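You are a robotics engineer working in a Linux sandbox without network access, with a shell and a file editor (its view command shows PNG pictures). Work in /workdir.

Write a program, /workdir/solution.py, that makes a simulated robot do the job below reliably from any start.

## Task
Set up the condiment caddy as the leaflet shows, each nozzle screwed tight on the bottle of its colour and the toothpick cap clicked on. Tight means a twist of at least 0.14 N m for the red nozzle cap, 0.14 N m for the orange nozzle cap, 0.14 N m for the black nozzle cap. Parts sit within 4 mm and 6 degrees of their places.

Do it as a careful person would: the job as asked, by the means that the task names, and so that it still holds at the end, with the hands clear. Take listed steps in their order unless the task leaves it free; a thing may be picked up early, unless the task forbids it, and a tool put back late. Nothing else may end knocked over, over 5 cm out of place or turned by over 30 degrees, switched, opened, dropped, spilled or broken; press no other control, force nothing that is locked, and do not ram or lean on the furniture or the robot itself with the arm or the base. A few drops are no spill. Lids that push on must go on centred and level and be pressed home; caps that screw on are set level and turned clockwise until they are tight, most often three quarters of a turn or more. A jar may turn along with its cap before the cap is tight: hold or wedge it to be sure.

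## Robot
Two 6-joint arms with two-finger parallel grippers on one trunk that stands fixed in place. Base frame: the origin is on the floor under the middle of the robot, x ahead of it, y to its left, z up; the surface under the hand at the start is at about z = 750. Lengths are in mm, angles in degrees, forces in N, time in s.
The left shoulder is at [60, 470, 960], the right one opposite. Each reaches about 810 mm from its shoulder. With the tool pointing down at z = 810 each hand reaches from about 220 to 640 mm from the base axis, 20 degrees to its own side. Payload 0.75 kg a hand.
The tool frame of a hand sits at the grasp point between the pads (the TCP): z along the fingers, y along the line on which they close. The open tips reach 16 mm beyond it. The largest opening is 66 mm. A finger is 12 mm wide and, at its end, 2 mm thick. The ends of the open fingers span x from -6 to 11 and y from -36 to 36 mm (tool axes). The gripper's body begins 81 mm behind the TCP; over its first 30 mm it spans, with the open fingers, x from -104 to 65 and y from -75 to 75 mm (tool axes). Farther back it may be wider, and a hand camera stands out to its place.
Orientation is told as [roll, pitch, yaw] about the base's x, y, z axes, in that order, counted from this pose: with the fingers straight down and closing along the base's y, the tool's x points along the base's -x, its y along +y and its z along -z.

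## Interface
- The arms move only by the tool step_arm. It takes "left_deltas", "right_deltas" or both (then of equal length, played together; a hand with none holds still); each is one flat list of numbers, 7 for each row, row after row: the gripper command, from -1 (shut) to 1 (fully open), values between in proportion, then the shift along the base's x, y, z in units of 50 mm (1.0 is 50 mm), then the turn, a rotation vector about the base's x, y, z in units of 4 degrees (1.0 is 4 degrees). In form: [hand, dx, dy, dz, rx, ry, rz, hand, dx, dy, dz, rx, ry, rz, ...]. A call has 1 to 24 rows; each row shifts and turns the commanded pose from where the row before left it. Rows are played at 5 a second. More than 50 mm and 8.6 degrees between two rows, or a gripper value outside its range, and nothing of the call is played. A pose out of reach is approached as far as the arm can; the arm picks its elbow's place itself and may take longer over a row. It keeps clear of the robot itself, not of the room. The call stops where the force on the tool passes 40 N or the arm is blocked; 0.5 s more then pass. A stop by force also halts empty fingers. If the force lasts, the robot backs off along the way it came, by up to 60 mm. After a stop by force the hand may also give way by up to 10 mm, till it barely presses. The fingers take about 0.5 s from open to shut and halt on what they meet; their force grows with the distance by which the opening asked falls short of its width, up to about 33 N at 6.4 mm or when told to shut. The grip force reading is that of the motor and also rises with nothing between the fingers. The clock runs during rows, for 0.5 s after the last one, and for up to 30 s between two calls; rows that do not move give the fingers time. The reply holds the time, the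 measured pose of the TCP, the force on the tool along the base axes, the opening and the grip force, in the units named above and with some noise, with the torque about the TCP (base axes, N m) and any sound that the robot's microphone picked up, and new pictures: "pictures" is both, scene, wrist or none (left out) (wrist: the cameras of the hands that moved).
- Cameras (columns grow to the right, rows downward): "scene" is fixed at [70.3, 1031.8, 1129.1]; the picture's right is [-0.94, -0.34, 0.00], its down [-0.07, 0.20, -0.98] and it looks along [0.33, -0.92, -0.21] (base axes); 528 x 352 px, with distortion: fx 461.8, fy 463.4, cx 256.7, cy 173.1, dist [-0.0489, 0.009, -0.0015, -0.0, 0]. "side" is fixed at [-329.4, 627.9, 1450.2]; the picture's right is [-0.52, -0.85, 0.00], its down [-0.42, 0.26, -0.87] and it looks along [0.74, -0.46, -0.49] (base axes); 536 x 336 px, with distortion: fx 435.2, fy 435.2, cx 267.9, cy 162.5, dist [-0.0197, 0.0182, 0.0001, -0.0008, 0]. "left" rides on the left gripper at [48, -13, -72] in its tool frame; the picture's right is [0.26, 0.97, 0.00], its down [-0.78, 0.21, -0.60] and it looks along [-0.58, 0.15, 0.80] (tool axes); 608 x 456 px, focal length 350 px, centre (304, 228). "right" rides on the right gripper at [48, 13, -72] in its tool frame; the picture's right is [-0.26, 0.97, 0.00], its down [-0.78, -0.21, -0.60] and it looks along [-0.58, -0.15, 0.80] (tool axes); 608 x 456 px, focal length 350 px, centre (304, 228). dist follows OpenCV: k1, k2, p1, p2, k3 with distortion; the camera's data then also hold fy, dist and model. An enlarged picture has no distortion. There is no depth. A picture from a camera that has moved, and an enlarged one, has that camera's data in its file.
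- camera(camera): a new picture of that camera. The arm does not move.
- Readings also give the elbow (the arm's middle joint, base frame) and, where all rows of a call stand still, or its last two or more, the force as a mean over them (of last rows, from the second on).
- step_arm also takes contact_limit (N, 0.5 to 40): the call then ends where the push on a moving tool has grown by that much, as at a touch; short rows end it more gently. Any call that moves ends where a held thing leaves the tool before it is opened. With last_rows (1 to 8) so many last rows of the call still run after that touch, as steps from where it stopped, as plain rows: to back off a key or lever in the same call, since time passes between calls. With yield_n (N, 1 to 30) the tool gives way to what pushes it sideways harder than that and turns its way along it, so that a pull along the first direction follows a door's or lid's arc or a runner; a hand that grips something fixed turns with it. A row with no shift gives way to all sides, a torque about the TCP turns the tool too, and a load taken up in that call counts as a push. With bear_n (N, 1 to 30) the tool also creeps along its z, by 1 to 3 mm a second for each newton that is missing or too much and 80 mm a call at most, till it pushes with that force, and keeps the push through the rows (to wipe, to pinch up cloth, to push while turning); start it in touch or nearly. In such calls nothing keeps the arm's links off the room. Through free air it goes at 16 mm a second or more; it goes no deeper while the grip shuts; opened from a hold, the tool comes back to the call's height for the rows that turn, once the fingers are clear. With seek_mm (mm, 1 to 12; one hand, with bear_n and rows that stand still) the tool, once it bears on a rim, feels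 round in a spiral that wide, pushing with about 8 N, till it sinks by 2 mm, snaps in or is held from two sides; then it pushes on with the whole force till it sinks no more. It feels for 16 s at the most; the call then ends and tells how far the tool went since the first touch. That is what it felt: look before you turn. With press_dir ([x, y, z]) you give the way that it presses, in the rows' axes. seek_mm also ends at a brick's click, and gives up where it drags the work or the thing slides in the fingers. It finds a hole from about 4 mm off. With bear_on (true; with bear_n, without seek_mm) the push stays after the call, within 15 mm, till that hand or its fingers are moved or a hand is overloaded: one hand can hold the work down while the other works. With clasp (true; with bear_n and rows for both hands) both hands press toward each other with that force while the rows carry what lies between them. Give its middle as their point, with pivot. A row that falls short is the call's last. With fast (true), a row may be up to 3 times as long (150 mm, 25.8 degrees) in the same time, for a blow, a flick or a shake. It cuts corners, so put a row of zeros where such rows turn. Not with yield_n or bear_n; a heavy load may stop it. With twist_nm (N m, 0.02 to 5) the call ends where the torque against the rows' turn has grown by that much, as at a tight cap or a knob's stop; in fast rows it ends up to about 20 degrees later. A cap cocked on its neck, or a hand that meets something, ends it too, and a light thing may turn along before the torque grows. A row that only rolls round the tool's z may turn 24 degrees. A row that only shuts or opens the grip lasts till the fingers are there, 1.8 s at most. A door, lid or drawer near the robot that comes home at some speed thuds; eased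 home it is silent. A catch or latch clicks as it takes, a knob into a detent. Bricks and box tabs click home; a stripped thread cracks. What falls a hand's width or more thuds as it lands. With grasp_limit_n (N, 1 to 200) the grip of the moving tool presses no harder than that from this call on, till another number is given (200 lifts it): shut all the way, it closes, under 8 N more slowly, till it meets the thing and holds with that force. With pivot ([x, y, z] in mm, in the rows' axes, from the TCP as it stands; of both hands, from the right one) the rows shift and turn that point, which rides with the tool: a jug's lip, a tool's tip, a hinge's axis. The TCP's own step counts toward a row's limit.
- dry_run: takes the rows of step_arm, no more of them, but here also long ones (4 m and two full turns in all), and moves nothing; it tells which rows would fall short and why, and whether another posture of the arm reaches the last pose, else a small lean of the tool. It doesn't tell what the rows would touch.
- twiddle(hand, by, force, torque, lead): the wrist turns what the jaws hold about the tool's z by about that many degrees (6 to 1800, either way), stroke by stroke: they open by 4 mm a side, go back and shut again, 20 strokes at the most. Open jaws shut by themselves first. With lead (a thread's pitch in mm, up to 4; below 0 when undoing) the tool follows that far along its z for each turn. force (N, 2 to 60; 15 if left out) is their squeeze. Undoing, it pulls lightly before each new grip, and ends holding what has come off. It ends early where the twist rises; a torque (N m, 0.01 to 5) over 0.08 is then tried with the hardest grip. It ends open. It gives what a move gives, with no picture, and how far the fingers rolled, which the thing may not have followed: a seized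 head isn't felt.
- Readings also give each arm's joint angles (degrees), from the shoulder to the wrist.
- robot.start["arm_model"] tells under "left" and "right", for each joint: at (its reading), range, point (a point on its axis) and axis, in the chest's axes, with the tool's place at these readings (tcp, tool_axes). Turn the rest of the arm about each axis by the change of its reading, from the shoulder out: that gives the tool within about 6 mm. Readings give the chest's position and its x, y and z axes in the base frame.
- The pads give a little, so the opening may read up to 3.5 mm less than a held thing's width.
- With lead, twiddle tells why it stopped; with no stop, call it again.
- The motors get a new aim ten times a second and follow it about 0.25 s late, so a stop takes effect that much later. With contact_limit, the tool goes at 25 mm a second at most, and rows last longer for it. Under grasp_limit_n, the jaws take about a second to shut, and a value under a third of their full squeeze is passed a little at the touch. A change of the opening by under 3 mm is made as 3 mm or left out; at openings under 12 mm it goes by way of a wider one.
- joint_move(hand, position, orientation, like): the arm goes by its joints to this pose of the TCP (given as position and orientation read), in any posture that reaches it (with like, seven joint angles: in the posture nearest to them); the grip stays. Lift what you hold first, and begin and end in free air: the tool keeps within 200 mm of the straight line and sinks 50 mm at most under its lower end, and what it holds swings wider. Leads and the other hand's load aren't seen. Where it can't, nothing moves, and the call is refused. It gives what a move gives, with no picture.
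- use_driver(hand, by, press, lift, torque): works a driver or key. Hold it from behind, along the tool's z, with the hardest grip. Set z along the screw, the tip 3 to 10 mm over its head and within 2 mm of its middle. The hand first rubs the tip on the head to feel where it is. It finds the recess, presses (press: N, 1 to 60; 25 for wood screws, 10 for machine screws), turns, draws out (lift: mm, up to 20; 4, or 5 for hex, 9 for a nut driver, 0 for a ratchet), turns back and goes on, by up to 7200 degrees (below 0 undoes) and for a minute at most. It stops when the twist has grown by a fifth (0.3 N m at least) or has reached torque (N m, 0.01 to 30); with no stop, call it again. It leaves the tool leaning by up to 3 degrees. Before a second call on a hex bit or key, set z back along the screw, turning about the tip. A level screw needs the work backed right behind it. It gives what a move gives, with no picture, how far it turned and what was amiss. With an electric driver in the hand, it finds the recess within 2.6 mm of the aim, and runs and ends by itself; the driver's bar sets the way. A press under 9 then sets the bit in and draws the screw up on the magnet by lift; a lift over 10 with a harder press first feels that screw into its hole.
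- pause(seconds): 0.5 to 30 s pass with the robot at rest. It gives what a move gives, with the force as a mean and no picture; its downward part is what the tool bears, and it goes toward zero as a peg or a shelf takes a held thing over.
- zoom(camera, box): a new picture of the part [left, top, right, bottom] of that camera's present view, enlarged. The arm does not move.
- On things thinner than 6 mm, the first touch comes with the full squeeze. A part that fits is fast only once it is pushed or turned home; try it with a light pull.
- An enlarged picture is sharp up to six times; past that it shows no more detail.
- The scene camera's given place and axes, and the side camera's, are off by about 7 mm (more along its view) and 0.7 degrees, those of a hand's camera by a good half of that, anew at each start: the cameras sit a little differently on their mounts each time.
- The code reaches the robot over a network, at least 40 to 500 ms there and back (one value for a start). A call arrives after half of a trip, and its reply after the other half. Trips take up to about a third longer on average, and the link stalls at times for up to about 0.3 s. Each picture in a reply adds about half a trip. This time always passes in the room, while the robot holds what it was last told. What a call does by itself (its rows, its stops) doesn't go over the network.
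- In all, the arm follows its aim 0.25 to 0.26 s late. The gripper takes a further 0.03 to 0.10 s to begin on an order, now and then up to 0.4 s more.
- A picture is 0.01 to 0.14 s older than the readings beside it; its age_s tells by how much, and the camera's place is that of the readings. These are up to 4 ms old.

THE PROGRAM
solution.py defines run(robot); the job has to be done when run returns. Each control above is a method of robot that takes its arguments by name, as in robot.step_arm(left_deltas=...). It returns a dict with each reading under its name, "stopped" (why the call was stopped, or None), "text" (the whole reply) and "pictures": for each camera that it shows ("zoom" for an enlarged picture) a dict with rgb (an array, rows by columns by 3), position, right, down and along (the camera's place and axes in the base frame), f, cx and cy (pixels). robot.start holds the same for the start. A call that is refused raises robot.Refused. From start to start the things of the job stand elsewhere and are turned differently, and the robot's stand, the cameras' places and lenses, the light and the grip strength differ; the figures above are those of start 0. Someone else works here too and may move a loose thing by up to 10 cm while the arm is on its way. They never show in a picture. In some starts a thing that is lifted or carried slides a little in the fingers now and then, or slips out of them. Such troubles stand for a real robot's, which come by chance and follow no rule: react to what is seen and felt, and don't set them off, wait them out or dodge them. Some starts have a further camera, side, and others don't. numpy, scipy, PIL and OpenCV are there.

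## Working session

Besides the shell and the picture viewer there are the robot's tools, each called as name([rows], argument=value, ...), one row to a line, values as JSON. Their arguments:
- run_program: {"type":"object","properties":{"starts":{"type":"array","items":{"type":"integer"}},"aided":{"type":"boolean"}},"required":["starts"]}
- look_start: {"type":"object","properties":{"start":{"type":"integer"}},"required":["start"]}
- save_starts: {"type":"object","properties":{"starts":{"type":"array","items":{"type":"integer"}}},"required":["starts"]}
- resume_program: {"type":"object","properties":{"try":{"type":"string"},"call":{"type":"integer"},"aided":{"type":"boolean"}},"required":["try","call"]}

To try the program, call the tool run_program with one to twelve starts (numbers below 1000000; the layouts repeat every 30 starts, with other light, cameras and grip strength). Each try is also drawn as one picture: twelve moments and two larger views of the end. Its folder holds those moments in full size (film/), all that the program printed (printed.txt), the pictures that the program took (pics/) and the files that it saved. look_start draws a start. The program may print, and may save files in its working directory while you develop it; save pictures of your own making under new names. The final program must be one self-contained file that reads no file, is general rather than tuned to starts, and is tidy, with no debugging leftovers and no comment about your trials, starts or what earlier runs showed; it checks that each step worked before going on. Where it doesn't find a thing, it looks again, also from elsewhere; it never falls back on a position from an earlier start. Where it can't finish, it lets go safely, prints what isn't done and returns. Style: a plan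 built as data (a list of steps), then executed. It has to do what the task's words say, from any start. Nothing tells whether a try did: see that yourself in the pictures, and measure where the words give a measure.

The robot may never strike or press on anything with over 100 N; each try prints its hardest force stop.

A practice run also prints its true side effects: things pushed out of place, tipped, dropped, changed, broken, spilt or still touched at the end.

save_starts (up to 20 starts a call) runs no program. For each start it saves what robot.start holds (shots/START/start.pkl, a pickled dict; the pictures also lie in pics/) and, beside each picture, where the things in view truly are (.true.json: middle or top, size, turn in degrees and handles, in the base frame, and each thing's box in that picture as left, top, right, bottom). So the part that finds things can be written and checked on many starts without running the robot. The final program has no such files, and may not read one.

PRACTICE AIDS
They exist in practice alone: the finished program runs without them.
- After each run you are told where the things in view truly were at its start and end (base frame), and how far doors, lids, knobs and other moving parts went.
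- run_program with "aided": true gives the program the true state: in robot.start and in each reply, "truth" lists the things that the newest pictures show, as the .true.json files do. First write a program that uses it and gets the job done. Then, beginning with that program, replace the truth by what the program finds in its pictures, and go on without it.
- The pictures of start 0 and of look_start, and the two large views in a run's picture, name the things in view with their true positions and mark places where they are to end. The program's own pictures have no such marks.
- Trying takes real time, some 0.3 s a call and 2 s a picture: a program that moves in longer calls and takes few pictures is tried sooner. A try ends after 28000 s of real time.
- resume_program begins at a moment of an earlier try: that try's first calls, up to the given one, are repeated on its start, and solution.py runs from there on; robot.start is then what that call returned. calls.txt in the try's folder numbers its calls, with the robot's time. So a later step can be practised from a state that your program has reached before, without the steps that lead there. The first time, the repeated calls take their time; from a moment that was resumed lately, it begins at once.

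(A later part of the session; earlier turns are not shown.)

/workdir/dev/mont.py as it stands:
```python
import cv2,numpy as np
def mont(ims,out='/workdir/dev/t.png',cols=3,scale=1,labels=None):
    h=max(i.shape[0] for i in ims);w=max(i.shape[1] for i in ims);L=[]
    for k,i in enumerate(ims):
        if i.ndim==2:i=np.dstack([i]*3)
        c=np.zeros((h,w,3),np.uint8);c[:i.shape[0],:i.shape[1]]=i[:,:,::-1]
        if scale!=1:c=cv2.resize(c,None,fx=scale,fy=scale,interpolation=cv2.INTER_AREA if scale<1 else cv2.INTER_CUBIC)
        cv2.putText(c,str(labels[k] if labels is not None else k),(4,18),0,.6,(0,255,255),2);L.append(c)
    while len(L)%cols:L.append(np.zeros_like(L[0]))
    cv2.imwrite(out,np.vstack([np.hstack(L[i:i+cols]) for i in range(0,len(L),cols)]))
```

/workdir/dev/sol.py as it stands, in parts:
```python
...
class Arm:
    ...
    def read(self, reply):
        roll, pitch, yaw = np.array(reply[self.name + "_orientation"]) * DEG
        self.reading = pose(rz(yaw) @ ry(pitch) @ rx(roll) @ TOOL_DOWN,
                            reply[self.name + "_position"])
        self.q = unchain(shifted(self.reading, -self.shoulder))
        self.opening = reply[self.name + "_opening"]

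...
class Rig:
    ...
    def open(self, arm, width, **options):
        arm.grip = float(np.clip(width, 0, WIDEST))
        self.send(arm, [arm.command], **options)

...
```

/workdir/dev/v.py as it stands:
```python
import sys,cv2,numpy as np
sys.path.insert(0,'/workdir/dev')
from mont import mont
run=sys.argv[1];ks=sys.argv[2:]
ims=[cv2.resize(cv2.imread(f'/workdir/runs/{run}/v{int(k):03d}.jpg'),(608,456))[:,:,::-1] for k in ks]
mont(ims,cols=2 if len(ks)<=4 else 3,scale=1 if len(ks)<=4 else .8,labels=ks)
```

```bash
cd /workdir; awk '/INSPECT/{n++} n>=1{print}' runs/025_start1/log.txt | grep -v "caddy 0\|CHECK.*True" | grep "CHECK\|black bottle\|chopst\|PLAN\|settled\|shut\|RECOVER" | cut -c1-190 | head -40; grep -n "chopsticks" runs/025_start1/log.txt | head -24 | cut -c1-190
```

```text
 692  1185    v163,164,165,166 black bottle 0.61/124 d [-1.5 -0.9 -0.6] [0.1 0.3 8.7] err [ 0.3  0.5 -0.6]
 692  1185    v163,164,165,166 black bottle 0.63/120 d [ 0.  -0.1 -0.6] [0. 0. 1.] err [ 0.3  0.4 -0.6]
 692  1185    v163,164,165,166 chopsticks 0.33/369 d [ 0.1 -1.   1.4] [-0.  -0.8  0. ] err [ 1.  -0.3  0.4]
 692  1185   CHECK chopsticks False [2.6 0.  0. ] true off seat [-0.   3.6  1. ] tilt 0.0 yaw -179.0
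 695  1203  v167 chopsticks 0.35/152 d [ 2.2  0.4 -0.6] [-0.   0.6  0. ] err [ 3.1  0.1 -1.6]
 698  1207  v168 chopsticks 0.40/152 d [ 0.2 -0.3 -0.8] [0.3 0.4 0. ] err [ 3.3 -0.1 -1.8]
 701  1212  settled [0.9 0.  2. ]
 702  1214  shut chopsticks miss [2.3 0.8 2.4] F [-13.7, -12.5, 0.6] M [0.08, -0.19, 0.01] op 26.3
 709  1225  settled [0.6 0.2 0.1]
 721  1240   v169,170,171 chopsticks 0.37/304 d [-1.7 -0.2  0.8] [ 0.1  0.1 -0. ] err [ 1.1  0.3 -0.2]
 721  1240  CHECKPOINT 
 733  1257    v172,173,174,175 black bottle 0.59/143 d [ 0.3  0.1 -0.9] [-0.1  0.9  2.5] err [ 0.4  0.2 -0.9]
 733  1257   CHECK black bottle False [ 0.5 -0.9  6.8] true off seat [-0.  -0.4  0. ] tilt 0.0 yaw 6.0
 733  1257    v172,173,174,175 black bottle 0.60/139 d [-0.  -0.1 -0. ] [-0.   0.   0.3] err [ 0.4  0.2 -1. ]
 733  1257    v172,173,174,175 chopsticks 0.35/385 d [-1.3 -0.1  0.6] [-0.1  0.2  0. ] err [-0.1  0.5 -0.4]
 733  1257   CHECK chopsticks False [2.7 0.  0. ] true off seat [1.1 1.7 1. ] tilt 0.0 yaw -179.0
 733  1257  plan_transfer raised no way is found to carry the black bottle
 733  1257  RECOVER no way is found to carry the black bottle False
 736  1292  plan_transfer raised no way is found to carry the black bottle
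 736  1292  RECOVER no way is found to carry the black bottle False
 738  1324  plan_transfer raised no way is found to carry the black bottle
 738  1324  RECOVER no way is found to carry the black bottle False
 740  1356  plan_transfer raised no way is found to carry the black bottle
 740  1356  RECOVER no way is found to carry the black bottle False
 742  1388  plan_transfer raised no way is found to carry the black bottle
 742  1388  RECOVER no way is found to carry the black bottle False
 744  1420  plan_transfer raised no way is found to carry the black bottle
 744  1420  RECOVER no way is found to carry the black bottle False
 746  1452  CHECKPOINT 
 749  1456  v176 chopsticks 0.33/151 d [ 3.2  0.6 -0.1] [-0.6  1.4 -0. ] err [ 2.9  1.1 -1.1]
 752  1460  v177 chopsticks 0.37/150 d [-0.2 -0.4 -0.1] [ 0.5 -0.4  0. ] err [ 2.7  0.7 -1.1]
 753  1462  settled [ 0.4 -1.4 -0.1]
 754  1464  shut chopsticks miss [-0.4 -2.4 -0.8] F [-0.2, -0.4, -0.2] M [0.14, -0.28, 0.0] op 26.3
 757  1468  settled [ 0.1  0.3 -1.4]
 769  1484   v178,179,180 chopsticks 0.35/301 d [-2.   1.6  1. ] [-0.   0.4  0. ] err [ 0.4  0.2 -0. ]
 769  1484  CHECK chopsticks False [2.6 0.  0. ] true off seat [1.7 2.5 1. ] tilt 0.0 yaw -180.0
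 772  1489  v181 chopsticks 0.34/152 d [ 3.4  0.4 -0.6] [-0.2  0.5  0. ] err [ 3.7  0.7 -1.6]
 775  1492  v182 chopsticks 0.39/152 d [-0.3 -0.2 -0.8] [0.3 0.1 0. ] err [ 3.4  0.5 -1.8]
 780  1501  settled [-0.   0.1 -0. ]
 781  1502  shut chopsticks miss [ 0.4  0.4 -0. ] F [-10.3, -8.5, -0.7] M [0.04, 0.19, 0.0] op 26.3
450: 613  1057  PLAN chopsticks 4.0 R tilt 90 z150 x0 op 44 at [ 322. -157.  764.] seat R tilt 90 z150 x0 op 44 at [512. -44. 761.] 4s
451: 617  1069  v148 chopsticks 0.61/100 d [-0.2 -0.5 -0.4] [-0.1 -0.  -0. ] err [-0.1 -0.   0.4]
452: 620  1072  v149 chopsticks 0.60/108 d [ 0.2 -0.2 -0.1] [-0.2  0.  -0.2] err [ 0.1 -0.2  0.7]
454: 622  1076  shut chopsticks miss [1.7 2.4 1.3] F [-0.8, 0.3, 2.7] M [-0.35, 0.14, -0.11] op 29.0
455: 624  1078  v150 chopsticks 0.46/104 d [ 0.1 -0.6 -1. ] [-0.8  0.2 -0.7] err [ 1.  -0.6 -0.5]
456: 624  1078  ONWARD chopsticks seat R tilt 91 z150 x0 op 44 at [512. -44. 761.] 3.1 0s
458: 631  1092   v151,152 chopsticks 0.44/252 d [ 0.4 -1.6  0.3] [1.1 0.5 0.1] err [-0.  -0.   0.7]
464: 636  1099   v153,154 chopsticks 0.36/201 d [-0.1  0.3 -0.3] [-0.1  0.3  0.7] err [-0.3 -0.  -0. ]
470: 653  1128   v155,156,157 chopsticks 0.39/328 d [ 1.2 -2.4  1.2] [-0.5 -0.   0. ] err [ 0.5 -1.5  0.2]
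471: 653  1128  CHECK chopsticks False [3.3 0.  0. ] true off seat [-2.7 -0.7  1. ] tilt 0.0 yaw -176.0
472: 656  1134  v158 chopsticks 0.38/128 d [1.  0.3 0.3] [ 0.1 -0.2 -0. ] err [ 1.4 -1.1 -0.7]
473: 659  1137  v159 chopsticks 0.42/150 d [-0.3 -0.  -1.2] [ 0.2  0.  -0. ] err [ 1.1 -1.1 -2.2]
475: 661  1141  shut chopsticks miss [-0.5 -0.1  0.1] F [-13.3, -11.8, -0.1] M [0.07, -0.21, 0.01] op 26.3
479: 680  1168   v160,161,162 chopsticks 0.31/281 d [-1.4  0.   1.5] [ 0.9  0.1 -0. ] err [0.9 0.1 0.5]
480: 680  1168  CHECK chopsticks True [2.1 0.  0. ] true off seat [-0.   3.6  1. ] tilt 0.0 yaw -179.0
526: 692  1185    v163,164,165,166 chopsticks 0.33/369 d [ 0.1 -1.   1.4] [-0.  -0.8  0. ] err [ 1.  -0.3  0.4]
527: 692  1185   CHECK chopsticks False [2.6 0.  0. ] true off seat [-0.   3.6  1. ] tilt 0.0 yaw -179.0
528: 695  1203  v167 chopsticks 0.35/152 d [ 2.2  0.4 -0.6] [-0.   0.6  0. ] err [ 3.1  0.1 -1.6]
529: 698  1207  v168 chopsticks 0.40/152 d [ 0.2 -0.3 -0.8] [0.3 0.4 0. ] err [ 3.3 -0.1 -1.8]
531: 702  1214  shut chopsticks miss [2.3 0.8 2.4] F [-13.7, -12.5, 0.6] M [0.08, -0.19, 0.01] op 26.3
535: 721  1240   v169,170,171 chopsticks 0.37/304 d [-1.7 -0.2  0.8] [ 0.1  0.1 -0. ] err [ 1.1  0.3 -0.2]
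536: 721  1240  CHECK chopsticks True [1.5 0.  0. ] true off seat [1.1 1.7 1. ] tilt 0.0 yaw -179.0
582: 733  1257    v172,173,174,175 chopsticks 0.35/385 d [-1.3 -0.1  0.6] [-0.1  0.2  0. ] err [-0.1  0.5 -0.4]
583: 733  1257   CHECK chopsticks False [2.7 0.  0. ] true off seat [1.1 1.7 1. ] tilt 0.0 yaw -179.0
```

```bash
cd /workdir; python3 dev/v.py 025_start17 135 136 183 185; ls runs/025_start17 | head -20; ls runs/025_start17/pics | head -5;  ls runs/025_start17/pics | wc -l
```

```text
calls.txt
ck_113.pkl
ck_134.pkl
ck_155.pkl
ck_179.pkl
ck_214.pkl
ck_257.pkl
ck_278.pkl
ck_304.pkl
ck_392.pkl
ck_476.pkl
ck_564.pkl
ck_589.pkl
ck_777.pkl
ck_828.pkl
ck_890.pkl
ck_90.pkl
ck_953.pkl
film
film.png
000_left.json
000_left.png
000_right.json
000_right.png
000_scene.json
478
```

View /workdir/dev/t.png

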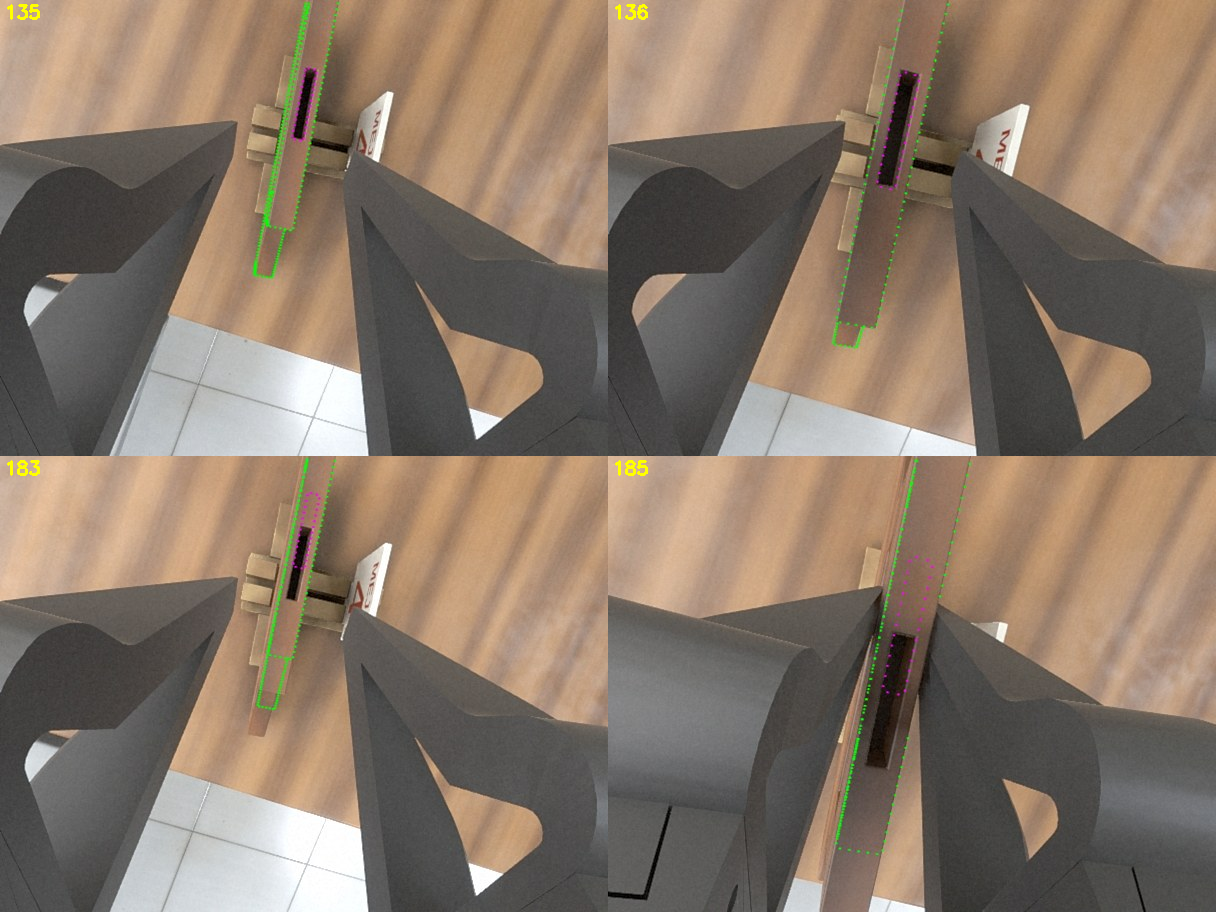

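```bash
cd /workdir; cat > dev/sm.py <<'E'
"""summary of a run's logs"""
import sys,re,glob
for d in sorted(glob.glob('/workdir/runs/%s_start*'%sys.argv[1]),key=lambda d:int(d.split('start')[1])):
    if len(sys.argv)>2 and d.split('start')[1] not in sys.argv[2:]: continue
    print('==',d.split('/')[-1]);L=open(d+'/log.txt').read().split('\n');last=None;n=0
    cur=None;lined=wig=0
    for l in L:
        m=re.match(r' *(\d+) +(\d+) +(.*)',l)
        if not m:
            if l: print(l[:150])
            continue
        k,t,s=m.groups()
        if s.startswith('lined'): lined+=1
        if s.startswith('wiggled'): wig+=1
        if s.startswith('CHECK '):
            if lined>2 or wig>1 or 'False' in s: print(k,'lined',lined,'wig',wig,s[6:110])
            lined=wig=0
        if s.startswith(('MOVED','RECOVER','!!','LOCATE','PUT AWAY','STOCK','NUDGE')) and 'twist' not in s and 'snap' not in s:
            key=s[:40]
            if key!=last and n<14: print(k,s[:130]);n+=1
            last=key
E
python3 dev/sm.py 025
```

```text
== 025_start1
337 !! stopped in row 9 (left hand): the torque grew by the amount asked; the commanded pose is now the measured one []
347 !! stopped in row 3 (left hand): the torque grew by the amount asked; the commanded pose is now the measured one []
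419 !! stopped in row 10 (right hand): the torque grew by the amount asked; the commanded pose is now the measured on []
429 !! stopped in row 5 (right hand): the torque grew by the amount asked; the commanded pose is now the measured one []
504 !! stopped in row 11 (right hand): the torque grew by the amount asked; the commanded pose is now the measured on []
510 !! stopped in row 3 (right hand): the torque grew by the amount asked; the commanded pose is now the measured one []
613 lined 2 wig 3 card True [0.6 0.  0.6] true off seat [0. 0. 0.] tilt 0.0 yaw 0.0
653 lined 2 wig 0 chopsticks False [3.3 0.  0. ] true off seat [-2.7 -0.7  1. ] tilt 0.0 yaw -176.0
692 lined 0 wig 0 chopsticks False [2.6 0.  0. ] true off seat [-0.   3.6  1. ] tilt 0.0 yaw -179.0
733 lined 0 wig 0 black bottle False [ 0.5 -0.9  6.8] true off seat [-0.  -0.4  0. ] tilt 0.0 yaw 6.0
733 lined 0 wig 0 chopsticks False [2.7 0.  0. ] true off seat [1.1 1.7 1. ] tilt 0.0 yaw -179.0
733 RECOVER no way is found to carry the black bottle False
769 lined 0 wig 0 chopsticks False [2.6 0.  0. ] true off seat [1.7 2.5 1. ] tilt 0.0 yaw -180.0
812 lined 0 wig 0 chopsticks False [2.7 0.  0. ] true off seat [-2.1  3.9  1. ] tilt 0.0 yaw 179.0
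== 025_start4
384 !! stopped in row 3 (left hand): the torque grew by the amount asked; the commanded pose is now the measured one []
385 MOVED orange nozzle [477.0, 21.0, 889.0] 1 -> [480.0, 17.0, 891.0] 2
386 MOVED orange bottle [478.0, 18.0, 821.0] 2 -> [480.0, 17.0, 827.0] 4
386 MOVED orange nozzle [480.0, 17.0, 891.0] 2 -> [484.0, 14.0, 897.0] 4
387 MOVED orange bottle [480.0, 17.0, 827.0] 4 -> [476.0, 20.0, 818.0] 0
387 MOVED orange nozzle [484.0, 14.0, 897.0] 4 -> [476.0, 20.0, 888.0] 0
464 !! stopped in row 4 (left hand): the torque grew by the amount asked; the commanded pose is now the measured one []
488 MOVED black bottle [444.0, -44.0, 820.0] 7 -> [449.0, -42.0, 818.0] 1
515 lined 4 wig 3 black nozzle True [0.2 0.  0. ] true off seat [0. 0. 0.] tilt 0.0 yaw 179.0
560 !! stopped in row 10 (right hand): the torque grew by the amount asked; the commanded pose is now the measured on []
566 !! stopped in row 3 (right hand): the torque grew by the amount asked; the commanded pose is now the measured one []
569 MOVED black nozzle [449.0, -36.0, 889.0] 2 -> [449.0, -41.0, 888.0] 0
651 lined 2 wig 3 handle True [0.6 0.  0. ] true off seat [0. 0. 0.] tilt 0.0 yaw 0.0
== 025_start5
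242 lined 2 wig 2 black bottle True [1.5 0.  0.2] true off seat [ 0. -1.  0.] tilt 0.0 yaw -1.0
391 !! stopped in row 9 (right hand): the torque grew by the amount asked; the commanded pose is now the measured one []
399 !! stopped in row 3 (right hand): the torque grew by the amount asked; the commanded pose is now the measured one []
478 !! stopped in row 10 (left hand): the torque grew by the amount asked; the commanded pose is now the measured one []
488 !! stopped in row 3 (left hand): the torque grew by the amount asked; the commanded pose is now the measured one []
573 !! stopped in row 11 (right hand): the torque grew by the amount asked; the commanded pose is now the measured on []
583 !! stopped in row 3 (right hand): the torque grew by the amount asked; the commanded pose is now the measured one []
621 !!  ['left hand out of reach, approached as far as the arm can: row 13 (row 13: the arm is stretched; short by 16.0 ']
621 RECOVER the left arm was stopped: out of reach False
692 lined 2 wig 2 card True [1.1 0.  0.9] true off seat [-1.  0.  0.] tilt 0.0 yaw 1.0
== 025_start8
250 lined 2 wig 2 black bottle True [0.9 0.  0.3] true off seat [-0.6 -0.4  0. ] tilt 0.0 yaw 0.0
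290 lined 4 wig 3 orange bottle True [1.2 0.  0.2] true off seat [-0.7 -0.8  0. ] tilt 0.0 yaw 1.0
380 !! stopped in row 10 (right hand): the torque grew by the amount asked; the commanded pose is now the measured on []
390 !! stopped in row 3 (right hand): the torque grew by the amount asked; the commanded pose is now the measured one []
464 !! stopped in row 10 (left hand): the torque grew by the amount asked; the commanded pose is now the measured one []
474 !! stopped in row 3 (left hand): the torque grew by the amount asked; the commanded pose is now the measured one []
477 MOVED red nozzle [395.0, 2.0, 889.0] 2 -> [390.0, 1.0, 888.0] 0
554 !! stopped in row 10 (right hand): the torque grew by the amount asked; the commanded pose is now the measured on []
560 !! stopped in row 4 (right hand): the torque grew by the amount asked; the commanded pose is now the measured one []
610 RECOVER the handle is not where it should be False
651 PUT AWAY
651 RECOVER no place is found to leave the handle False
652 PUT AWAY
652 RECOVER no place is found to leave the handle False
692 PUT AWAY
692 RECOVER no place is found to leave the handle False
706 lined 0 wig 0 orange bottle False [0.2 0.9 5.2] true off seat [0.2 0.2 0. ] tilt 0.0 yaw 6.0
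1042 lined 2 wig 3 orange bottle True [1.2 0.  0.2] true off seat [-0.7 -0.8  0. ] tilt 0.0 yaw 0.0
== 025_start12
402 !! stopped in row 14 (right hand): the torque grew by the amount asked; the commanded pose is now the measured on []
412 !! stopped in row 3 (right hand): the torque grew by the amount asked; the commanded pose is now the measured one []
478 !! stopped in row 9 (right hand): the torque grew by the amount asked; the commanded pose is now the measured one []
488 MOVED black nozzle [530.0, -90.0, 888.0] 0 -> [527.0, -93.0, 891.0] 2
488 !! stopped in row 4 (right hand): the torque grew by the amount asked; the commanded pose is now the measured one []
491 MOVED black nozzle [527.0, -92.0, 889.0] 2 -> [532.0, -91.0, 888.0] 0
563 !! stopped in row 10 (right hand): the torque grew by the amount asked; the commanded pose is now the measured on []
573 !! stopped in row 3 (right hand): the torque grew by the amount asked; the commanded pose is now the measured one []
677 lined 4 wig 4 handle True [1.3 0.  0.1] true off seat [-1.  0.  0.] tilt 0.0 yaw 0.0
717 lined 2 wig 3 card True [0.6 0.  0.2] true off seat [ 1. -0.  0.] tilt 0.0 yaw 0.0
775 lined 0 wig 0 red bottle False [0.2 0.3 5.8] true off seat [0.2 0.7 0. ] tilt 0.0 yaw 5.0
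786 MOVED red nozzle [399.0, -92.0, 888.0] 0 -> [400.0, -94.0, 929.0] 0
787 RECOVER the right arm finds no clear way False
793 PUT AWAY
793 RECOVER the right arm finds no clear way False
794 PUT AWAY
794 RECOVER the right arm finds no clear way False
== 025_start17
214 lined 2 wig 2 red bottle True [1.  0.  0.3] true off seat [-2.  -0.2  0. ] tilt 0.0 yaw -1.0
377 !! stopped in row 10 (right hand): the torque grew by the amount asked; the commanded pose is now the measured on []
387 !! stopped in row 3 (right hand): the torque grew by the amount asked; the commanded pose is now the measured one []
465 !! stopped in row 11 (right hand): the torque grew by the amount asked; the commanded pose is now the measured on []
471 !! stopped in row 3 (right hand): the torque grew by the amount asked; the commanded pose is now the measured one []
494 MOVED orange bottle [455.0, -136.0, 820.0] 7 -> [458.0, -131.0, 818.0] 0
549 !! stopped in row 10 (right hand): the torque grew by the amount asked; the commanded pose is now the measured on []
559 !! stopped in row 5 (right hand): the torque grew by the amount asked; the commanded pose is now the measured one []
599 RECOVER the handle is not where it should be False
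603 LOCATE handle
660 RECOVER the handle is not to be found False
662 LOCATE handle
720 RECOVER the handle is not to be found False
722 LOCATE handle
758 RECOVER the handle is not where it should be False
```

```bash
cd /workdir; awk '$1>=366 && $1<=392' runs/025_start4/log.txt | cut -c1-200; echo; awk '$1>=490 && $1<=514' runs/025_start1/log.txt | cut -c1-200
```

```text
 370   701  settled [-0.4 -0.9 -0.4]
 372   705  twisted 577 None M6 0.05 miss [-0.2  1.2 -0.6] F [6.5, -9.5, -2.1] M [0.34, -0.05, 0.24] op 32.5
 375   709   v098 orange bottle 0.73/55 d [ 0.   0.3 -0.3] [-0.   0.1 -0.5] err [ 0.3  0.  -0.3]
 375   709   v098 orange nozzle 0.49/104 d [ 0.1 -0.1 -0.2] [ 0.2 -0.1 -0. ] err [-0.6 -0.3  0.7]
 375   709  cap [ 1.  -5.   1.3] true off seat [ 0.  0. -6.] tilt 0.0 yaw 43.0
 376   711  settled [-0.8 -1.  -0.1]
 378   716  twisted 608 None M6 0.27 miss [-0.1  0.7 -0.1] F [4.9, -6.2, -3.9] M [-0.18, -0.09, 0.2] op 32.1
 381   720   v099 orange bottle 0.70/53 d [ 0.  -0.1 -0.3] [-0.   0.1 -0.2] err [ 0.3 -0.1 -0.3]
 381   720   v099 orange nozzle 0.50/103 d [ 0.1  0.1 -0.4] [-0.1 -0.1 -0. ] err [-0.6 -0.4  0.6]
 381   720  cap [ 1.  -5.1  1.4] true off seat [ 0.  0. -6.] tilt 0.0 yaw 43.0
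 382   722  settled [0.7 0.8 0.4]
 384   725    !! stopped in row 3 (left hand): the torque grew by the amount asked; the commanded pose is now the measured one []
 384   725  twisted 610  (left hand): the torque grew by the amount asked; the comm M6 0.08 miss [0. 0. 0.] F [-7.3, 12.0, -1.8] M [-0.16, -0.03, -0.02] op 33.1
 385   727    MOVED orange nozzle [477.0, 21.0, 889.0] 1 -> [480.0, 17.0, 891.0] 2
 385   727  let go miss [ 2.9 -4.3  2.9] F [-10.8, 17.7, -2.9] M [-0.18, -0.06, -0.36] op 33.1
 386   728     MOVED orange bottle [478.0, 18.0, 821.0] 2 -> [480.0, 17.0, 827.0] 4
 386   728     MOVED orange nozzle [480.0, 17.0, 891.0] 2 -> [484.0, 14.0, 897.0] 4
 387   729    MOVED orange bottle [480.0, 17.0, 827.0] 4 -> [476.0, 20.0, 818.0] 0
 387   729    MOVED orange nozzle [484.0, 14.0, 897.0] 4 -> [476.0, 20.0, 888.0] 0
 389   731   v100 orange bottle 0.53/30 d [-0.2  1.7  0.9] [-0.   0.   1.7] err [1.1 0.6 0.9]
 389   731   v100 orange nozzle 0.51/99 d [-0.1 -0.9 -0.6] [-0.2  0.7  0. ] err [ 0.  -0.6  0.3]
 389   731  cap [ 1.6 -6.6  0.7] true off seat [ 0.  0. -6.] tilt 0.0 yaw 44.0
 389   731  CHECKPOINT 
 389   731  PLAN red nozzle 2.9 L tilt 70 z10 x0 op 54 at [476. 257. 772.] seat L tilt 70 z10 x0 op 48 at [507.  80. 872.] 1s
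 392   739  v101 red nozzle 0.57/68 d [-0.7  0.1  0.7] [-0.   0.   0.6] err [1.3 0.6 0.9]

 490   858  settled [ 0.4  0.8 -0.2]
 492   864  twisted 359 None M6 0.11 miss [1.  0.7 0.9] F [6.4, 6.3, 0.6] M [0.01, -0.23, 0.11] op 32.8
 495   870   v120 black bottle 0.69/41 d [ 0.4 -0.1 -0.3] [-0.1 -0.1 -1. ] err [ 0.5  0.1 -0.3]
 495   870   v120 black nozzle 0.58/108 d [-0.1  0.1 -0.3] [-0.1 -0.1 -0. ] err [ 0.4 -0.  -0. ]
 495   870  cap [ 0.2 -3.7  0.6] true off seat [ 0.  0. -4.] tilt 0.0 yaw 66.0
 496   872  settled [-0.1  0.1  0.1]
 498   878  twisted 478 None M6 0.04 miss [-0.   1.   0.6] F [5.9, 6.2, -0.1] M [0.08, -0.19, 0.04] op 32.9
 501   884   v121 black bottle 0.72/41 d [-0.2  0.1 -0.3] [-0.1 -0.1 -0.4] err [ 0.3  0.1 -0.3]
 501   884   v121 black nozzle 0.59/108 d [-0.1  0.2 -0.1] [-0.1 -0.   0. ] err [ 0.2  0.1 -0.2]
 501   884  cap [ 0.1 -4.8  0.6] true off seat [ 0.  0. -5.] tilt 0.0 yaw -53.0
 502   886  settled [ 0.2  0.6 -0. ]
 504   890    !! stopped in row 11 (right hand): the torque grew by the amount asked; the commanded pose is now the measured on []
 504   890  twisted 548 1 (right hand): the torque grew by the amount asked; the co M6 0.02 miss [0. 0. 0.] F [-7.3, -6.8, -0.4] M [0.18, -0.29, 0.02] op 31.9
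 507   894   v122 black bottle 0.72/41 d [ 0.2  0.  -0.3] [-0.1 -0.1 -0.2] err [ 0.5  0.2 -0.3]
 507   894   v122 black nozzle 0.57/108 d [-0.   0.  -0.6] [-0.1 -0.3  0. ] err [0.4 0.1 0.1]
 507   894  cap [ 0.2 -5.6  0.6] true off seat [ 0.  0. -6.] tilt 0.0 yaw -121.0
 508   896  settled [-0.2 -0.1  1.8]
 510   898    !! stopped in row 3 (right hand): the torque grew by the amount asked; the commanded pose is now the measured one []
 510   898  twisted 549  (right hand): the torque grew by the amount asked; the com M6 0.01 miss [0. 0. 0.] F [-8.4, -7.7, 0.5] M [0.26, -0.23, 0.0] op 33.1
 511   900  let go miss [-0.2  0.4  0.1] F [12.5, 12.9, 0.5] M [-0.15, 0.17, -0.16] op 33.0
```

```bash
cd /workdir; python3 - <<'E'
import json,glob
f=sorted(glob.glob('shots/1/**/*.true.json',recursive=True))[0]
d=json.load(open(f));print(type(d));print(json.dumps(d[:3] if isinstance(d,list) else d)[:900])
E
cat src/40_edges.py src/20_shapes.py
```

```text
<class 'dict'>
{"time_s": 0.0, "things": [{"name": "condiment caddy", "centre": [469.0, -65.0, 767.0], "size": [270.0, 160.0, 34.0], "yaw": -86.0, "tilt": 0, "foot_top_z": [750.0, 784.0], "box": [0, 49, 250, 272]}, {"name": "handle board", "centre": [473.0, 223.0, 813.0], "size": [198.0, 12.0, 110.0], "yaw": -66.0, "tilt": 0, "foot_top_z": [758.0, 868.0], "box": [288, 235, 494, 335]}, {"name": "table number", "centre": [428.0, 202.0, 793.0], "size": [56.0, 4.0, 70.0], "yaw": -66.0, "tilt": 0, "foot_top_z": [758.0, 828.0], "box": [357, 192, 409, 246]}, {"name": "chilli sauce bottle", "centre": [674.0, 263.0, 810.0], "size": [46.0, 46.0, 120.0], "yaw": 64.0, "tilt": 0, "foot_top_z": [750.0, 870.0], "box": [332, 341, 388, 453]}, {"name": "tomato sauce bottle", "centre": [270.0, 92.0, 810.0], "size": [46.0, 46.0, 120.0], "yaw": -28.0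, "tilt": 0, "foot_top_z": [750.0, 870.0], "box": [319, 0, 346, 7]}, {"nam
# ---------------------------------------------------------------- fitting shapes to pictures

class View:
    """A picture with its camera's pose and the things that stand in front of the camera."""

    def __init__(self, picture, camera, screens=(), gain=1.0):
        self.rgb = picture["rgb"]
        self.gain = gain
        self.image = cv2.GaussianBlur(self.rgb.astype(np.float32), (0, 0), 0.7)
        self.focal = picture["f"]
        self.centre = np.array([picture["cx"], picture["cy"]]) - 0.5
        self.size = np.array(self.rgb.shape[1::-1])
        self.camera = camera
        self.screens = list(screens)

    def project(self, points):
        """Pixels and depths of points in the base frame."""
        local = (points - self.camera[:3, 3]) @ self.camera[:3, :3]
        depth = local[..., 2]
        return self.centre + self.focal * local[..., :2] / np.maximum(depth, 1)[..., None], depth

    def inside(self, pixels, margin=3):
        return ((pixels > margin) & (pixels < self.size - 1 - margin)).all(axis=-1)

    def clear(self, points, others=()):
        """Which points neither the hand nor the other things hide."""
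        seen = np.ones(len(points), bool)
        for shape, T in itertools.chain(self.screens, others):
            back = inverse(T)
            seen &= ~shape.hides(apply(back, points), apply(back, self.camera[:3, 3]), -0.8)
        return seen

    def blanked(self, mask, placed):
        for shape, T in placed:
            for solid in shape.solids:
                pixels, depth = self.project(apply(T, solid))
                if depth.max() > 20:
                    outline = cv2.convexHull(np.clip(pixels, -9000, 9000).astype(np.int32))
                    cv2.fillConvexPoly(mask, outline, 0)
                    cv2.polylines(mask, [outline], True, 0, 6)
        return mask

    def window(self):
        """Ones where the picture shows more than the hand's own fingers."""
        return self.blanked(np.pad(np.ones(self.size[::-1] - 4, np.uint8), 2), self.screens)

    def without(self, placed):
        """The same view with known things left out of its window."""
        view = copy.copy(self)
        view.window = self.blanked(self.window.copy(), placed)
        return view

    def lines(self):
        """From 0 to 1: how clearly a thin bright line runs by each pixel."""
        light = np.log(self.image[..., 2] + 20)
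        ridge = cv2.dilate(cv2.morphologyEx(light, cv2.MORPH_TOPHAT, np.ones((7, 7))), np.ones((3, 3)))
        return ridge ** 2 / (ridge ** 2 + 0.06)

    def greens(self):
        """The same view showing only what is green, without its grooves and glints."""
        red, green, blue = cv2.split(self.image * np.float32(self.gain))
        share = np.clip((green - red - np.maximum(blue - green, 0)) / (green + 20) / 0.12 - 0.35, 0, 1)
        view = copy.copy(self)
        view.image = cv2.merge([cv2.GaussianBlur(
            60 + 40 * cv2.morphologyEx(share, cv2.MORPH_CLOSE, np.ones((9, 9))), (0, 0), 0.7)] * 3)
        return view

    def colours(self, points, image=None):
        """The colours at a grid of points, and which of these are in view."""
        pixels, depth = self.project(points)
        seen = (lookup(self.window, pixels) > 0) & (depth > 20)
        return lookup(self.image, pixels) * self.gain if image is None else lookup(image, pixels), seen


def lookup(image, pixels):
    pixels = pixels.astype(np.float32)
    return cv2.remap(image, pixels[..., 0], pixels[..., 1], cv2.INTER_LINEAR,
                     borderMode=cv2.BORDER_REPLICATE)


@dataclass
class Contour:
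    """The lines of a shape that a view should show, as points."""
    points: np.ndarray
    pixels: np.ndarray
    across: np.ndarray
    slope: np.ndarray
    weight: np.ndarray
    outer: np.ndarray


def contour(view, shape, T, others=(), most=350):
    eye = apply(inverse(T), view.camera[:3, 3])
    rays = unit(eye - shape.points)
    left, right = (shape.left * rays).sum(1), (shape.right * rays).sum(1)
    outer = left * right < 0
    index = np.flatnonzero(outer | (shape.sharp & (left > 0.08) & (right > 0.08)))
    pixels, depth = view.project(apply(T, shape.points[index]))
    index = index[view.inside(pixels) & (depth > 20)]
    index = index[~shape.hides(shape.points[index], eye, 0.15)]
    index = index[view.clear(apply(T, shape.points[index]), others)]
    thinning = max(1.0, len(index) / most)
    index = index[np.arange(0, len(index) - 0.5, thinning).astype(int)]
    points = apply(T, shape.points[index])
    pixels, depth = view.project(points)
    step = view.project(points + 0.01 * shape.tangents[index] @ T[:3, :3].T)[0] - pixels
    across = unit(step[:, ::-1] * [-1, 1])
    sideways = -(across * (pixels - view.centre)).sum(1)
    gradient = np.c_[across * view.focal, sideways] / depth[:, None] @ view.camera[:3, :3].T
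    slope = np.c_[gradient, np.cross(points - apply(T, shape.middle), gradient)]
    weight = np.minimum(1, 100 * norm(step) * thinning / 5)
    return Contour(shape.points[index], pixels, across, slope, weight, outer[index])


def edges_across(view, lines, reach, count=6):
    """Offsets and strengths of the clearest edges that run beside each point of a contour."""
    offsets = np.arange(-reach - 1.5, reach + 1.6, 0.5)
    along = lines.across[:, None, ::-1] * [-1, 1]
    grid = lines.pixels[:, None] + offsets[None, :, None] * lines.across[:, None]
    before, middle, after = (lookup(view.image, grid + s * along) for s in (-1.3, 0, 1.3))
    values = (before + middle + after) / 3
    change = values[:, 2:] - values[:, :-2]
    size = np.sqrt((change ** 2).sum(2) + 3 * change.var(axis=2) * 3)
    lengthwise = norm(after - before)[:, 1:-1] / 2.6
    light = values[:, 1:-1].mean(2) + 40
    a, b, c = size[:, :-2], size[:, 1:-1], size[:, 2:]
    contrast = np.maximum(b - 1.5 * lengthwise[:, 1:-1], 0) / light[:, 1:-1]
    strength = contrast ** 2 / (contrast ** 2 + 0.07 ** 2) * (1 + np.minimum(contrast, 0.3)) / 1.3
    strength *= (b > a) & (b >= c) & view.inside(grid[:, 2:-2], 1)
    place = offsets[2:-2] + 0.25 * (a - c) / np.minimum(a - 2 * b + c, -1e-6)
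    best = np.argsort(-strength, axis=1)[:, :count]
    return np.take_along_axis(place, best, 1), np.take_along_axis(strength, best, 1)


@dataclass
class Fit:
    """support: the share of the expected lines that was found; amount: how much was expected."""
    pose: np.ndarray
    support: float = 0.0
    amount: float = 0.0
    information: np.ndarray = field(default_factory=lambda: np.zeros((6, 6)))


def freedom(xy, z=0.0, lean=0.0, yaw=0.0):
    """How far a pose may be off: shifts and turns along the base's axes."""
    return np.diag([xy, xy, z, lean, lean, yaw])


def search(slope, weight, places, strengths, rounds=6, count=500):
    """The change of pose, in units of its spread, that puts most lines on edges."""
    size = slope.shape[1]
    crowd = np.vstack([np.zeros(size), RANDOM.normal(size=(count, size))])
    reach = norm(slope)
    for level in range(rounds):
        scale = 0.35 * 0.6 ** level
        width = np.maximum(scale * reach, 0.8)[:, None]
        ticks = np.linspace(-1, 1, 161) * (3 * reach[:, None] + 3)
        table = (strengths[:, None] * np.exp(
            -0.5 * ((ticks[..., None] - places[:, None]) / width[..., None]) ** 2)).max(axis=2)
        column = np.clip(np.rint(80 + 80 * (crowd @ slope.T) / ticks[:, -1]), 0, 160).astype(int)
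        score = table[np.arange(len(slope)), column] @ weight / weight.sum()
        order = np.argsort(0.004 * (crowd ** 2).sum(1) - score)
        best = crowd[order[:40]]
        parents = best[RANDOM.integers(40, size=count)]
        spread = scale * RANDOM.uniform(0.2, 1.2, (count, 1))
        crowd = np.vstack([best, parents + spread * RANDOM.normal(size=(count, size))])
    return crowd[0]


def fit(views, shape, T, spread, others=(), passes=(1.0, 0.25, 0.0, 0.0), blur=0.25, worth=np.inf):
    """Moves a shape, within the given spread, until its lines lie on the pictures' edges.

    worth: as how many independent measurements a picture counts at the most
    """
    views = [*views, *(view.greens for view in views if shape is BUNDLE)]
    spread = spread[:, norm(spread.T) > 0]
    total, result = np.zeros(spread.shape[1]), Fit(T)
    for share in passes:
        found = [(view, contour(view, shape, T, others)) for view in views]
        found = [(view, lines) for view, lines in found if len(lines.weight) > 5]
        if not found:
            return Fit(T)
        slope = np.vstack([lines.slope for _, lines in found])
        weight = np.concatenate([lines.weight * np.where(lines.outer, 1, 0.6) for _, lines in found])
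        moved = slope @ spread
        reach = np.clip(np.ceil(2.5 * share * np.percentile(norm(moved), 80)), 4, 60)
        places, strengths = (np.vstack(part) for part in
                             zip(*[edges_across(view, lines, reach) for view, lines in found]))
        change = np.zeros_like(total)
        if share:
            change = share * search(moved * share, weight, places, strengths)
        noise = np.hypot(0.45, blur * norm(slope[:, :3]))
        for width in (2.5, 1.8, 1.3, 1.0, 1.0):
            miss = (places - (moved @ change)[:, None]) / noise[:, None]
            match = strengths * np.exp(-0.5 * (miss / (1.3 * width)) ** 2)
            k = match.argmax(axis=1)[:, None]
            match, miss = (np.take_along_axis(x, k, 1)[:, 0] for x in (match, miss))
            trust = weight * match / noise ** 2 * min(1, worth * len(found) / weight.sum())
            change += np.linalg.solve(moved.T @ (moved * trust[:, None]) + np.eye(len(total)),
                                      moved.T @ (trust * miss * noise) - total - change)
        total += change
        step = spread @ change
        T = shifted(turned(T, rot(step[3:]), apply(T, shape.middle)), step[:3])
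        result = Fit(T, weight @ match / weight.sum(), weight.sum(),
                     slope.T @ (slope * trust[:, None]))
    return result


# ---------------------------------------------------------------- shapes

def ring(z, hx, hy=None, corner=None, x=0.0, y=0.0):
    """A level rectangle with rounded corners, or a circle if only hx is given."""
    if hy is None:
        a = np.arange(48) * 7.5 * DEG
        return np.c_[x + hx * np.cos(a), y + hx * np.sin(a), np.full(48, z)]
    points = []
    for quarter, (sx, sy) in enumerate([(1, 1), (-1, 1), (-1, -1), (1, -1)]):
        for a in (quarter + np.linspace(0, 1, 7 if corner else 1)) * np.pi / 2:
            points.append([x + sx * (hx - corner) + corner * np.cos(a),
                           y + sy * (hy - corner) + corner * np.sin(a), z])
    return np.array(points)


def lathe(*profile):
    return np.vstack([ring(z, radius) for z, radius in profile])


def hexagonal(radius, rounding, zs):
    """An upright hexagonal bar with rounded edges, two of them on the y axis."""
    return np.array([rz(k * 60 * DEG) @ (rz(a * DEG) @ [0, rounding, z] + [0, radius, 0])
                     for k, a, z in itertools.product(range(6), (-30, 0, 30), zs)])


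def box(xs, ys, zs):
    return np.array(list(itertools.product(xs, ys, zs)), float)


def slab(outline, half):
    """An outline in x and z, made thick along y."""
    return np.array([[x, y, z] for x, z in outline for y in (-half, half)], float)


def samples(a, b, step):
    """Points along a segment, each with the piece of the segment that it stands for."""
    n = max(1, int(round(norm(b - a) / step)))
    return a + (np.arange(n)[:, None] + 0.5) / n * (b - a), np.tile((b - a) / n, (n, 1))


def bounding_block(corners):
    """Middle, half sizes and corner radius of an upright rounded box around a solid."""
    low, high = corners.min(axis=0), corners.max(axis=0)
    middle, half = (low + high) / 2, (high - low) / 2
    diagonal = abs(corners - middle)[:, :2].sum(axis=1).max()
    return np.r_[middle, half, min((half[0] + half[1] - diagonal) / (2 - np.sqrt(2)), *half[:2])]


def slices(corners):
    """A solid in three layers if it narrows much toward its top, else whole."""
    levels = np.unique(corners[:, 2])
    knee, top = (corners[corners[:, 2] == z] for z in levels[-2:])
    if len(levels) < 3 or np.ptp(knee[:, 0]) - np.ptp(top[:, 0]) < 10:
        return [corners]
    waist = (knee[:, None] + top).reshape(-1, 3) / 2
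    return [corners[corners[:, 2] < levels[-1]], np.vstack([knee, waist]), np.vstack([waist, top])]


class Shape:
    """A union of convex solids, with the lines on it that a camera may see.

    marks are closed lines on the surface, each with the normal of the face that it lies on.
    """

    def __init__(self, solids, marks=(), step=2.5):
        self.solids, self.planes, lines = solids, [], []
        for corners in solids:
            hull = ConvexHull(corners)
            normals = hull.equations[:, :3]
            self.planes.append(np.unique(hull.equations.round(3), axis=0))
            for face, neighbours in enumerate(hull.neighbors):
                for k, other in enumerate(neighbours):
                    if face < other and normals[face] @ normals[other] < 0.9999:
                        a, b = corners[np.delete(hull.simplices[face], k)]
                        lines.append((a, b, normals[face], normals[other],
                                      normals[face] @ normals[other] < 0.6))
        for loop, normal in marks:
            for a, b in zip(loop, np.roll(loop, 1, axis=0)):
                lines.append((a, b, normal, normal, True))
        pieces = [samples(a, b, step) for a, b, *_ in lines]
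        counts = [len(points) for points, _ in pieces]
        self.points = np.vstack([points for points, _ in pieces])
        self.tangents = np.vstack([tangents for _, tangents in pieces])
        self.left, self.right, self.sharp = (
            np.repeat([line[k] for line in lines], counts, axis=0) for k in (2, 3, 4))
        self.corners = corners = np.vstack(solids)
        self.low, self.high = corners.min(axis=0), corners.max(axis=0)
        self.middle = (self.low + self.high) / 2
        self.radius = norm(corners - self.middle).max()
        cells = np.unique((self.points / 9).round(), axis=0, return_index=True)[1]
        self.skin = self.points[cells]
        self.blocks = np.array([bounding_block(part) for solid in solids for part in slices(solid)])

    def hides(self, points, eye, shrink):
        """Which points are hidden from the eye; all in the shape's own frame."""
        hidden = np.zeros(len(points), bool)
        rays = eye - points
        along = np.clip(((self.middle - points) * rays).sum(1) / (rays * rays).sum(1), 0, 1)
        near = np.flatnonzero(
            norm(points + along[:, None] * rays - self.middle) < self.radius + abs(shrink))
        for planes in self.planes if len(near) else ():
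            height = points[near] @ planes[:, :3].T + planes[:, 3] + shrink
            slope = rays[near] @ planes[:, :3].T
            crossing = -height / np.where(abs(slope) < 1e-9, 1e-9, slope)
            enter = np.where(slope < 0, crossing, 0).max(axis=1)
            leave = np.where(slope >= 0, crossing, 1).min(axis=1)
            hidden[near] |= np.maximum(enter, 0) < np.minimum(leave, 1)
        return hidden
```

```bash
cd /workdir; cat > dev/rw.py <<'E'
import sys,pickle,numpy as np
np.set_printoptions(precision=2,suppress=True,linewidth=200,floatmode='fixed',sign=' ')
R=pickle.load(open('/workdir/runs/%s/raw.pkl'%sys.argv[1],'rb'));D=np.pi/180
for r in R:
    if int(sys.argv[2])<=r['n']<=int(sys.argv[3]):
        print(r['n'],r['arm'][0],len(r['cmd']),'q',(r['q']/D).round(1),'cmd-q',(r['cmd'][-1]-r['q'])/D,'bias',r['bias']/D,'s',r['sense'].round().astype(int),'S' if r['stop'] else '')
E
python3 dev/rw.py 025_start4 369 388
```

```text
369 l 1 q [-56.50  47.30  54.00  30.60  65.40 -68.30] cmd-q [-0.20 -0.80 -1.88  0.15  1.12  0.03] bias [ 0.07  0.46 -2.70 -0.45  1.46  0.56] s [-1 -1  1  1  1 -1] 
370 l 5 q [-56.20  47.90  53.90  30.30  64.10 -68.30] cmd-q [ 0.20  1.34 -3.13 -0.40  1.42  0.75] bias [ 0.07  0.46 -2.70 -0.45  1.46  0.56] s [ 1  1 -1 -1 -1  1] 
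371 l 1 q [-56.20  48.00  53.80  30.30  64.20 -68.20] cmd-q [ 0.11  1.27 -2.97 -0.38  1.33  0.72] bias [ 0.07  0.46 -2.70 -0.45  1.46  0.56] s [ 1  1 -1 -1 -1  1] 
372 l 6 q [-51.70  39.50  69.70  18.40  44.00 -33.80] cmd-q [-0.24 -0.39 -1.87  0.35  1.05  0.35] bias [-0.07 -0.10 -1.80 -0.13  0.48  0.39] s [ 1 -1  1 -1 -1  1] 
373 l 1 q [-51.70  39.40  69.80  18.40  43.80 -33.60] cmd-q [-0.24 -0.37 -1.88  0.40  1.18  0.14] bias [-0.07 -0.10 -1.80 -0.13  0.48  0.39] s [ 1 -1  1 -1 -1  1] 
374 l 7 q [-56.30  48.00  53.70  30.20  64.40 -68.40] cmd-q [-0.03  1.26 -2.92  0.07  1.51  0.52] bias [ 0.07  0.46 -2.70 -0.45  1.46  0.56] s [-1  1 -1  1  1 -1] 
376 l 2 q [-56.30  48.10  53.60  30.20  64.50 -68.20] cmd-q [ 0.04  0.99 -2.45  0.26  1.23  0.38] bias [ 0.08  0.40 -2.56 -0.25  1.37  0.66] s [-1  1 -1  1  1 -1] 
377 l 1 q [-56.30  48.20  53.50  30.80  64.70 -68.60] cmd-q [ 0.05  0.87 -2.28 -0.27  1.04  0.77] bias [ 0.08  0.40 -2.56 -0.25  1.37  0.66] s [-1  1 -1  1  1 -1] 
378 l 6 q [-51.70  39.60  69.50  18.20  44.20 -33.70] cmd-q [-0.24 -0.53 -1.46  0.71  0.73  0.30] bias [-0.07 -0.15 -1.69  0.01  0.42  0.45] s [ 1 -1  1 -1 -1  1] 
379 l 1 q [-51.70  39.50  69.50  18.30  44.20 -32.90] cmd-q [-0.23 -0.50 -1.47  0.64  0.71 -0.43] bias [-0.07 -0.15 -1.69  0.01  0.42  0.45] s [ 1 -1  1 -1 -1  1] 
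380 l 7 q [-56.10  47.70  54.40  30.40  63.70 -68.10] cmd-q [-0.15  1.50 -3.43  0.08  2.07  0.25] bias [ 0.08  0.40 -2.56 -0.25  1.37  0.66] s [-1  1 -1  1  1 -1] 
382 l 2 q [-56.10  48.00  53.60  30.50  64.60 -68.40] cmd-q [-0.18  1.32 -2.97  0.04  1.52  0.55] bias [ 0.01  0.52 -2.81 -0.17  1.67  0.53] s [-1  1 -1  1  1 -1] 
383 l 1 q [-56.20  48.20  53.40  30.50  64.70 -68.20] cmd-q [-0.16  1.18 -2.76  0.05  1.44  0.35] bias [ 0.01  0.52 -2.81 -0.17  1.67  0.53] s [-1  1 -1  1  1 -1] 
384 l 6 q [-55.50  46.30  56.80  29.50  61.40 -65.70] cmd-q [  3.50  -7.16  11.00 -10.51 -16.19  32.28] bias [-0.12 -0.06 -1.88  0.07  0.64  0.36] s [ 0  0  0  0  0  0] S
385 l 4 q [-56.30  50.10  49.30  31.00  67.80 -69.20] cmd-q [ 0.01 -0.63  0.80 -0.24 -0.86 -1.72] bias [-0.12 -0.06 -1.88  0.07  0.64  0.36] s [-1  1 -1  1  1 -1] 
386 l 1 q [-56.40  50.60  47.30  31.30  68.90 -68.20] cmd-q [-0.07 -0.65  0.15 -0.27 -0.43 -0.57] bias [-0.12 -0.06 -1.88  0.07  0.64  0.36] s [ 0  0  0  0  0  0] 
387 l 1 q [-56.60  50.70  45.90  31.60  69.50 -68.90] cmd-q [ 0.10 -0.69  1.58 -0.51 -1.00  0.09] bias [-0.12 -0.06 -1.88  0.07  0.64  0.36] s [ 0  0  0  0  0  0] 
388 l 6 q [-59.10  46.50  47.10  31.60  73.70 -69.30] cmd-q [ 0.15 -2.49  2.03 -0.99 -0.57  0.10] bias [-0.12 -0.06 -1.88  0.07  0.64  0.36] s [-1 -1  1 -1  1 -1] 
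```

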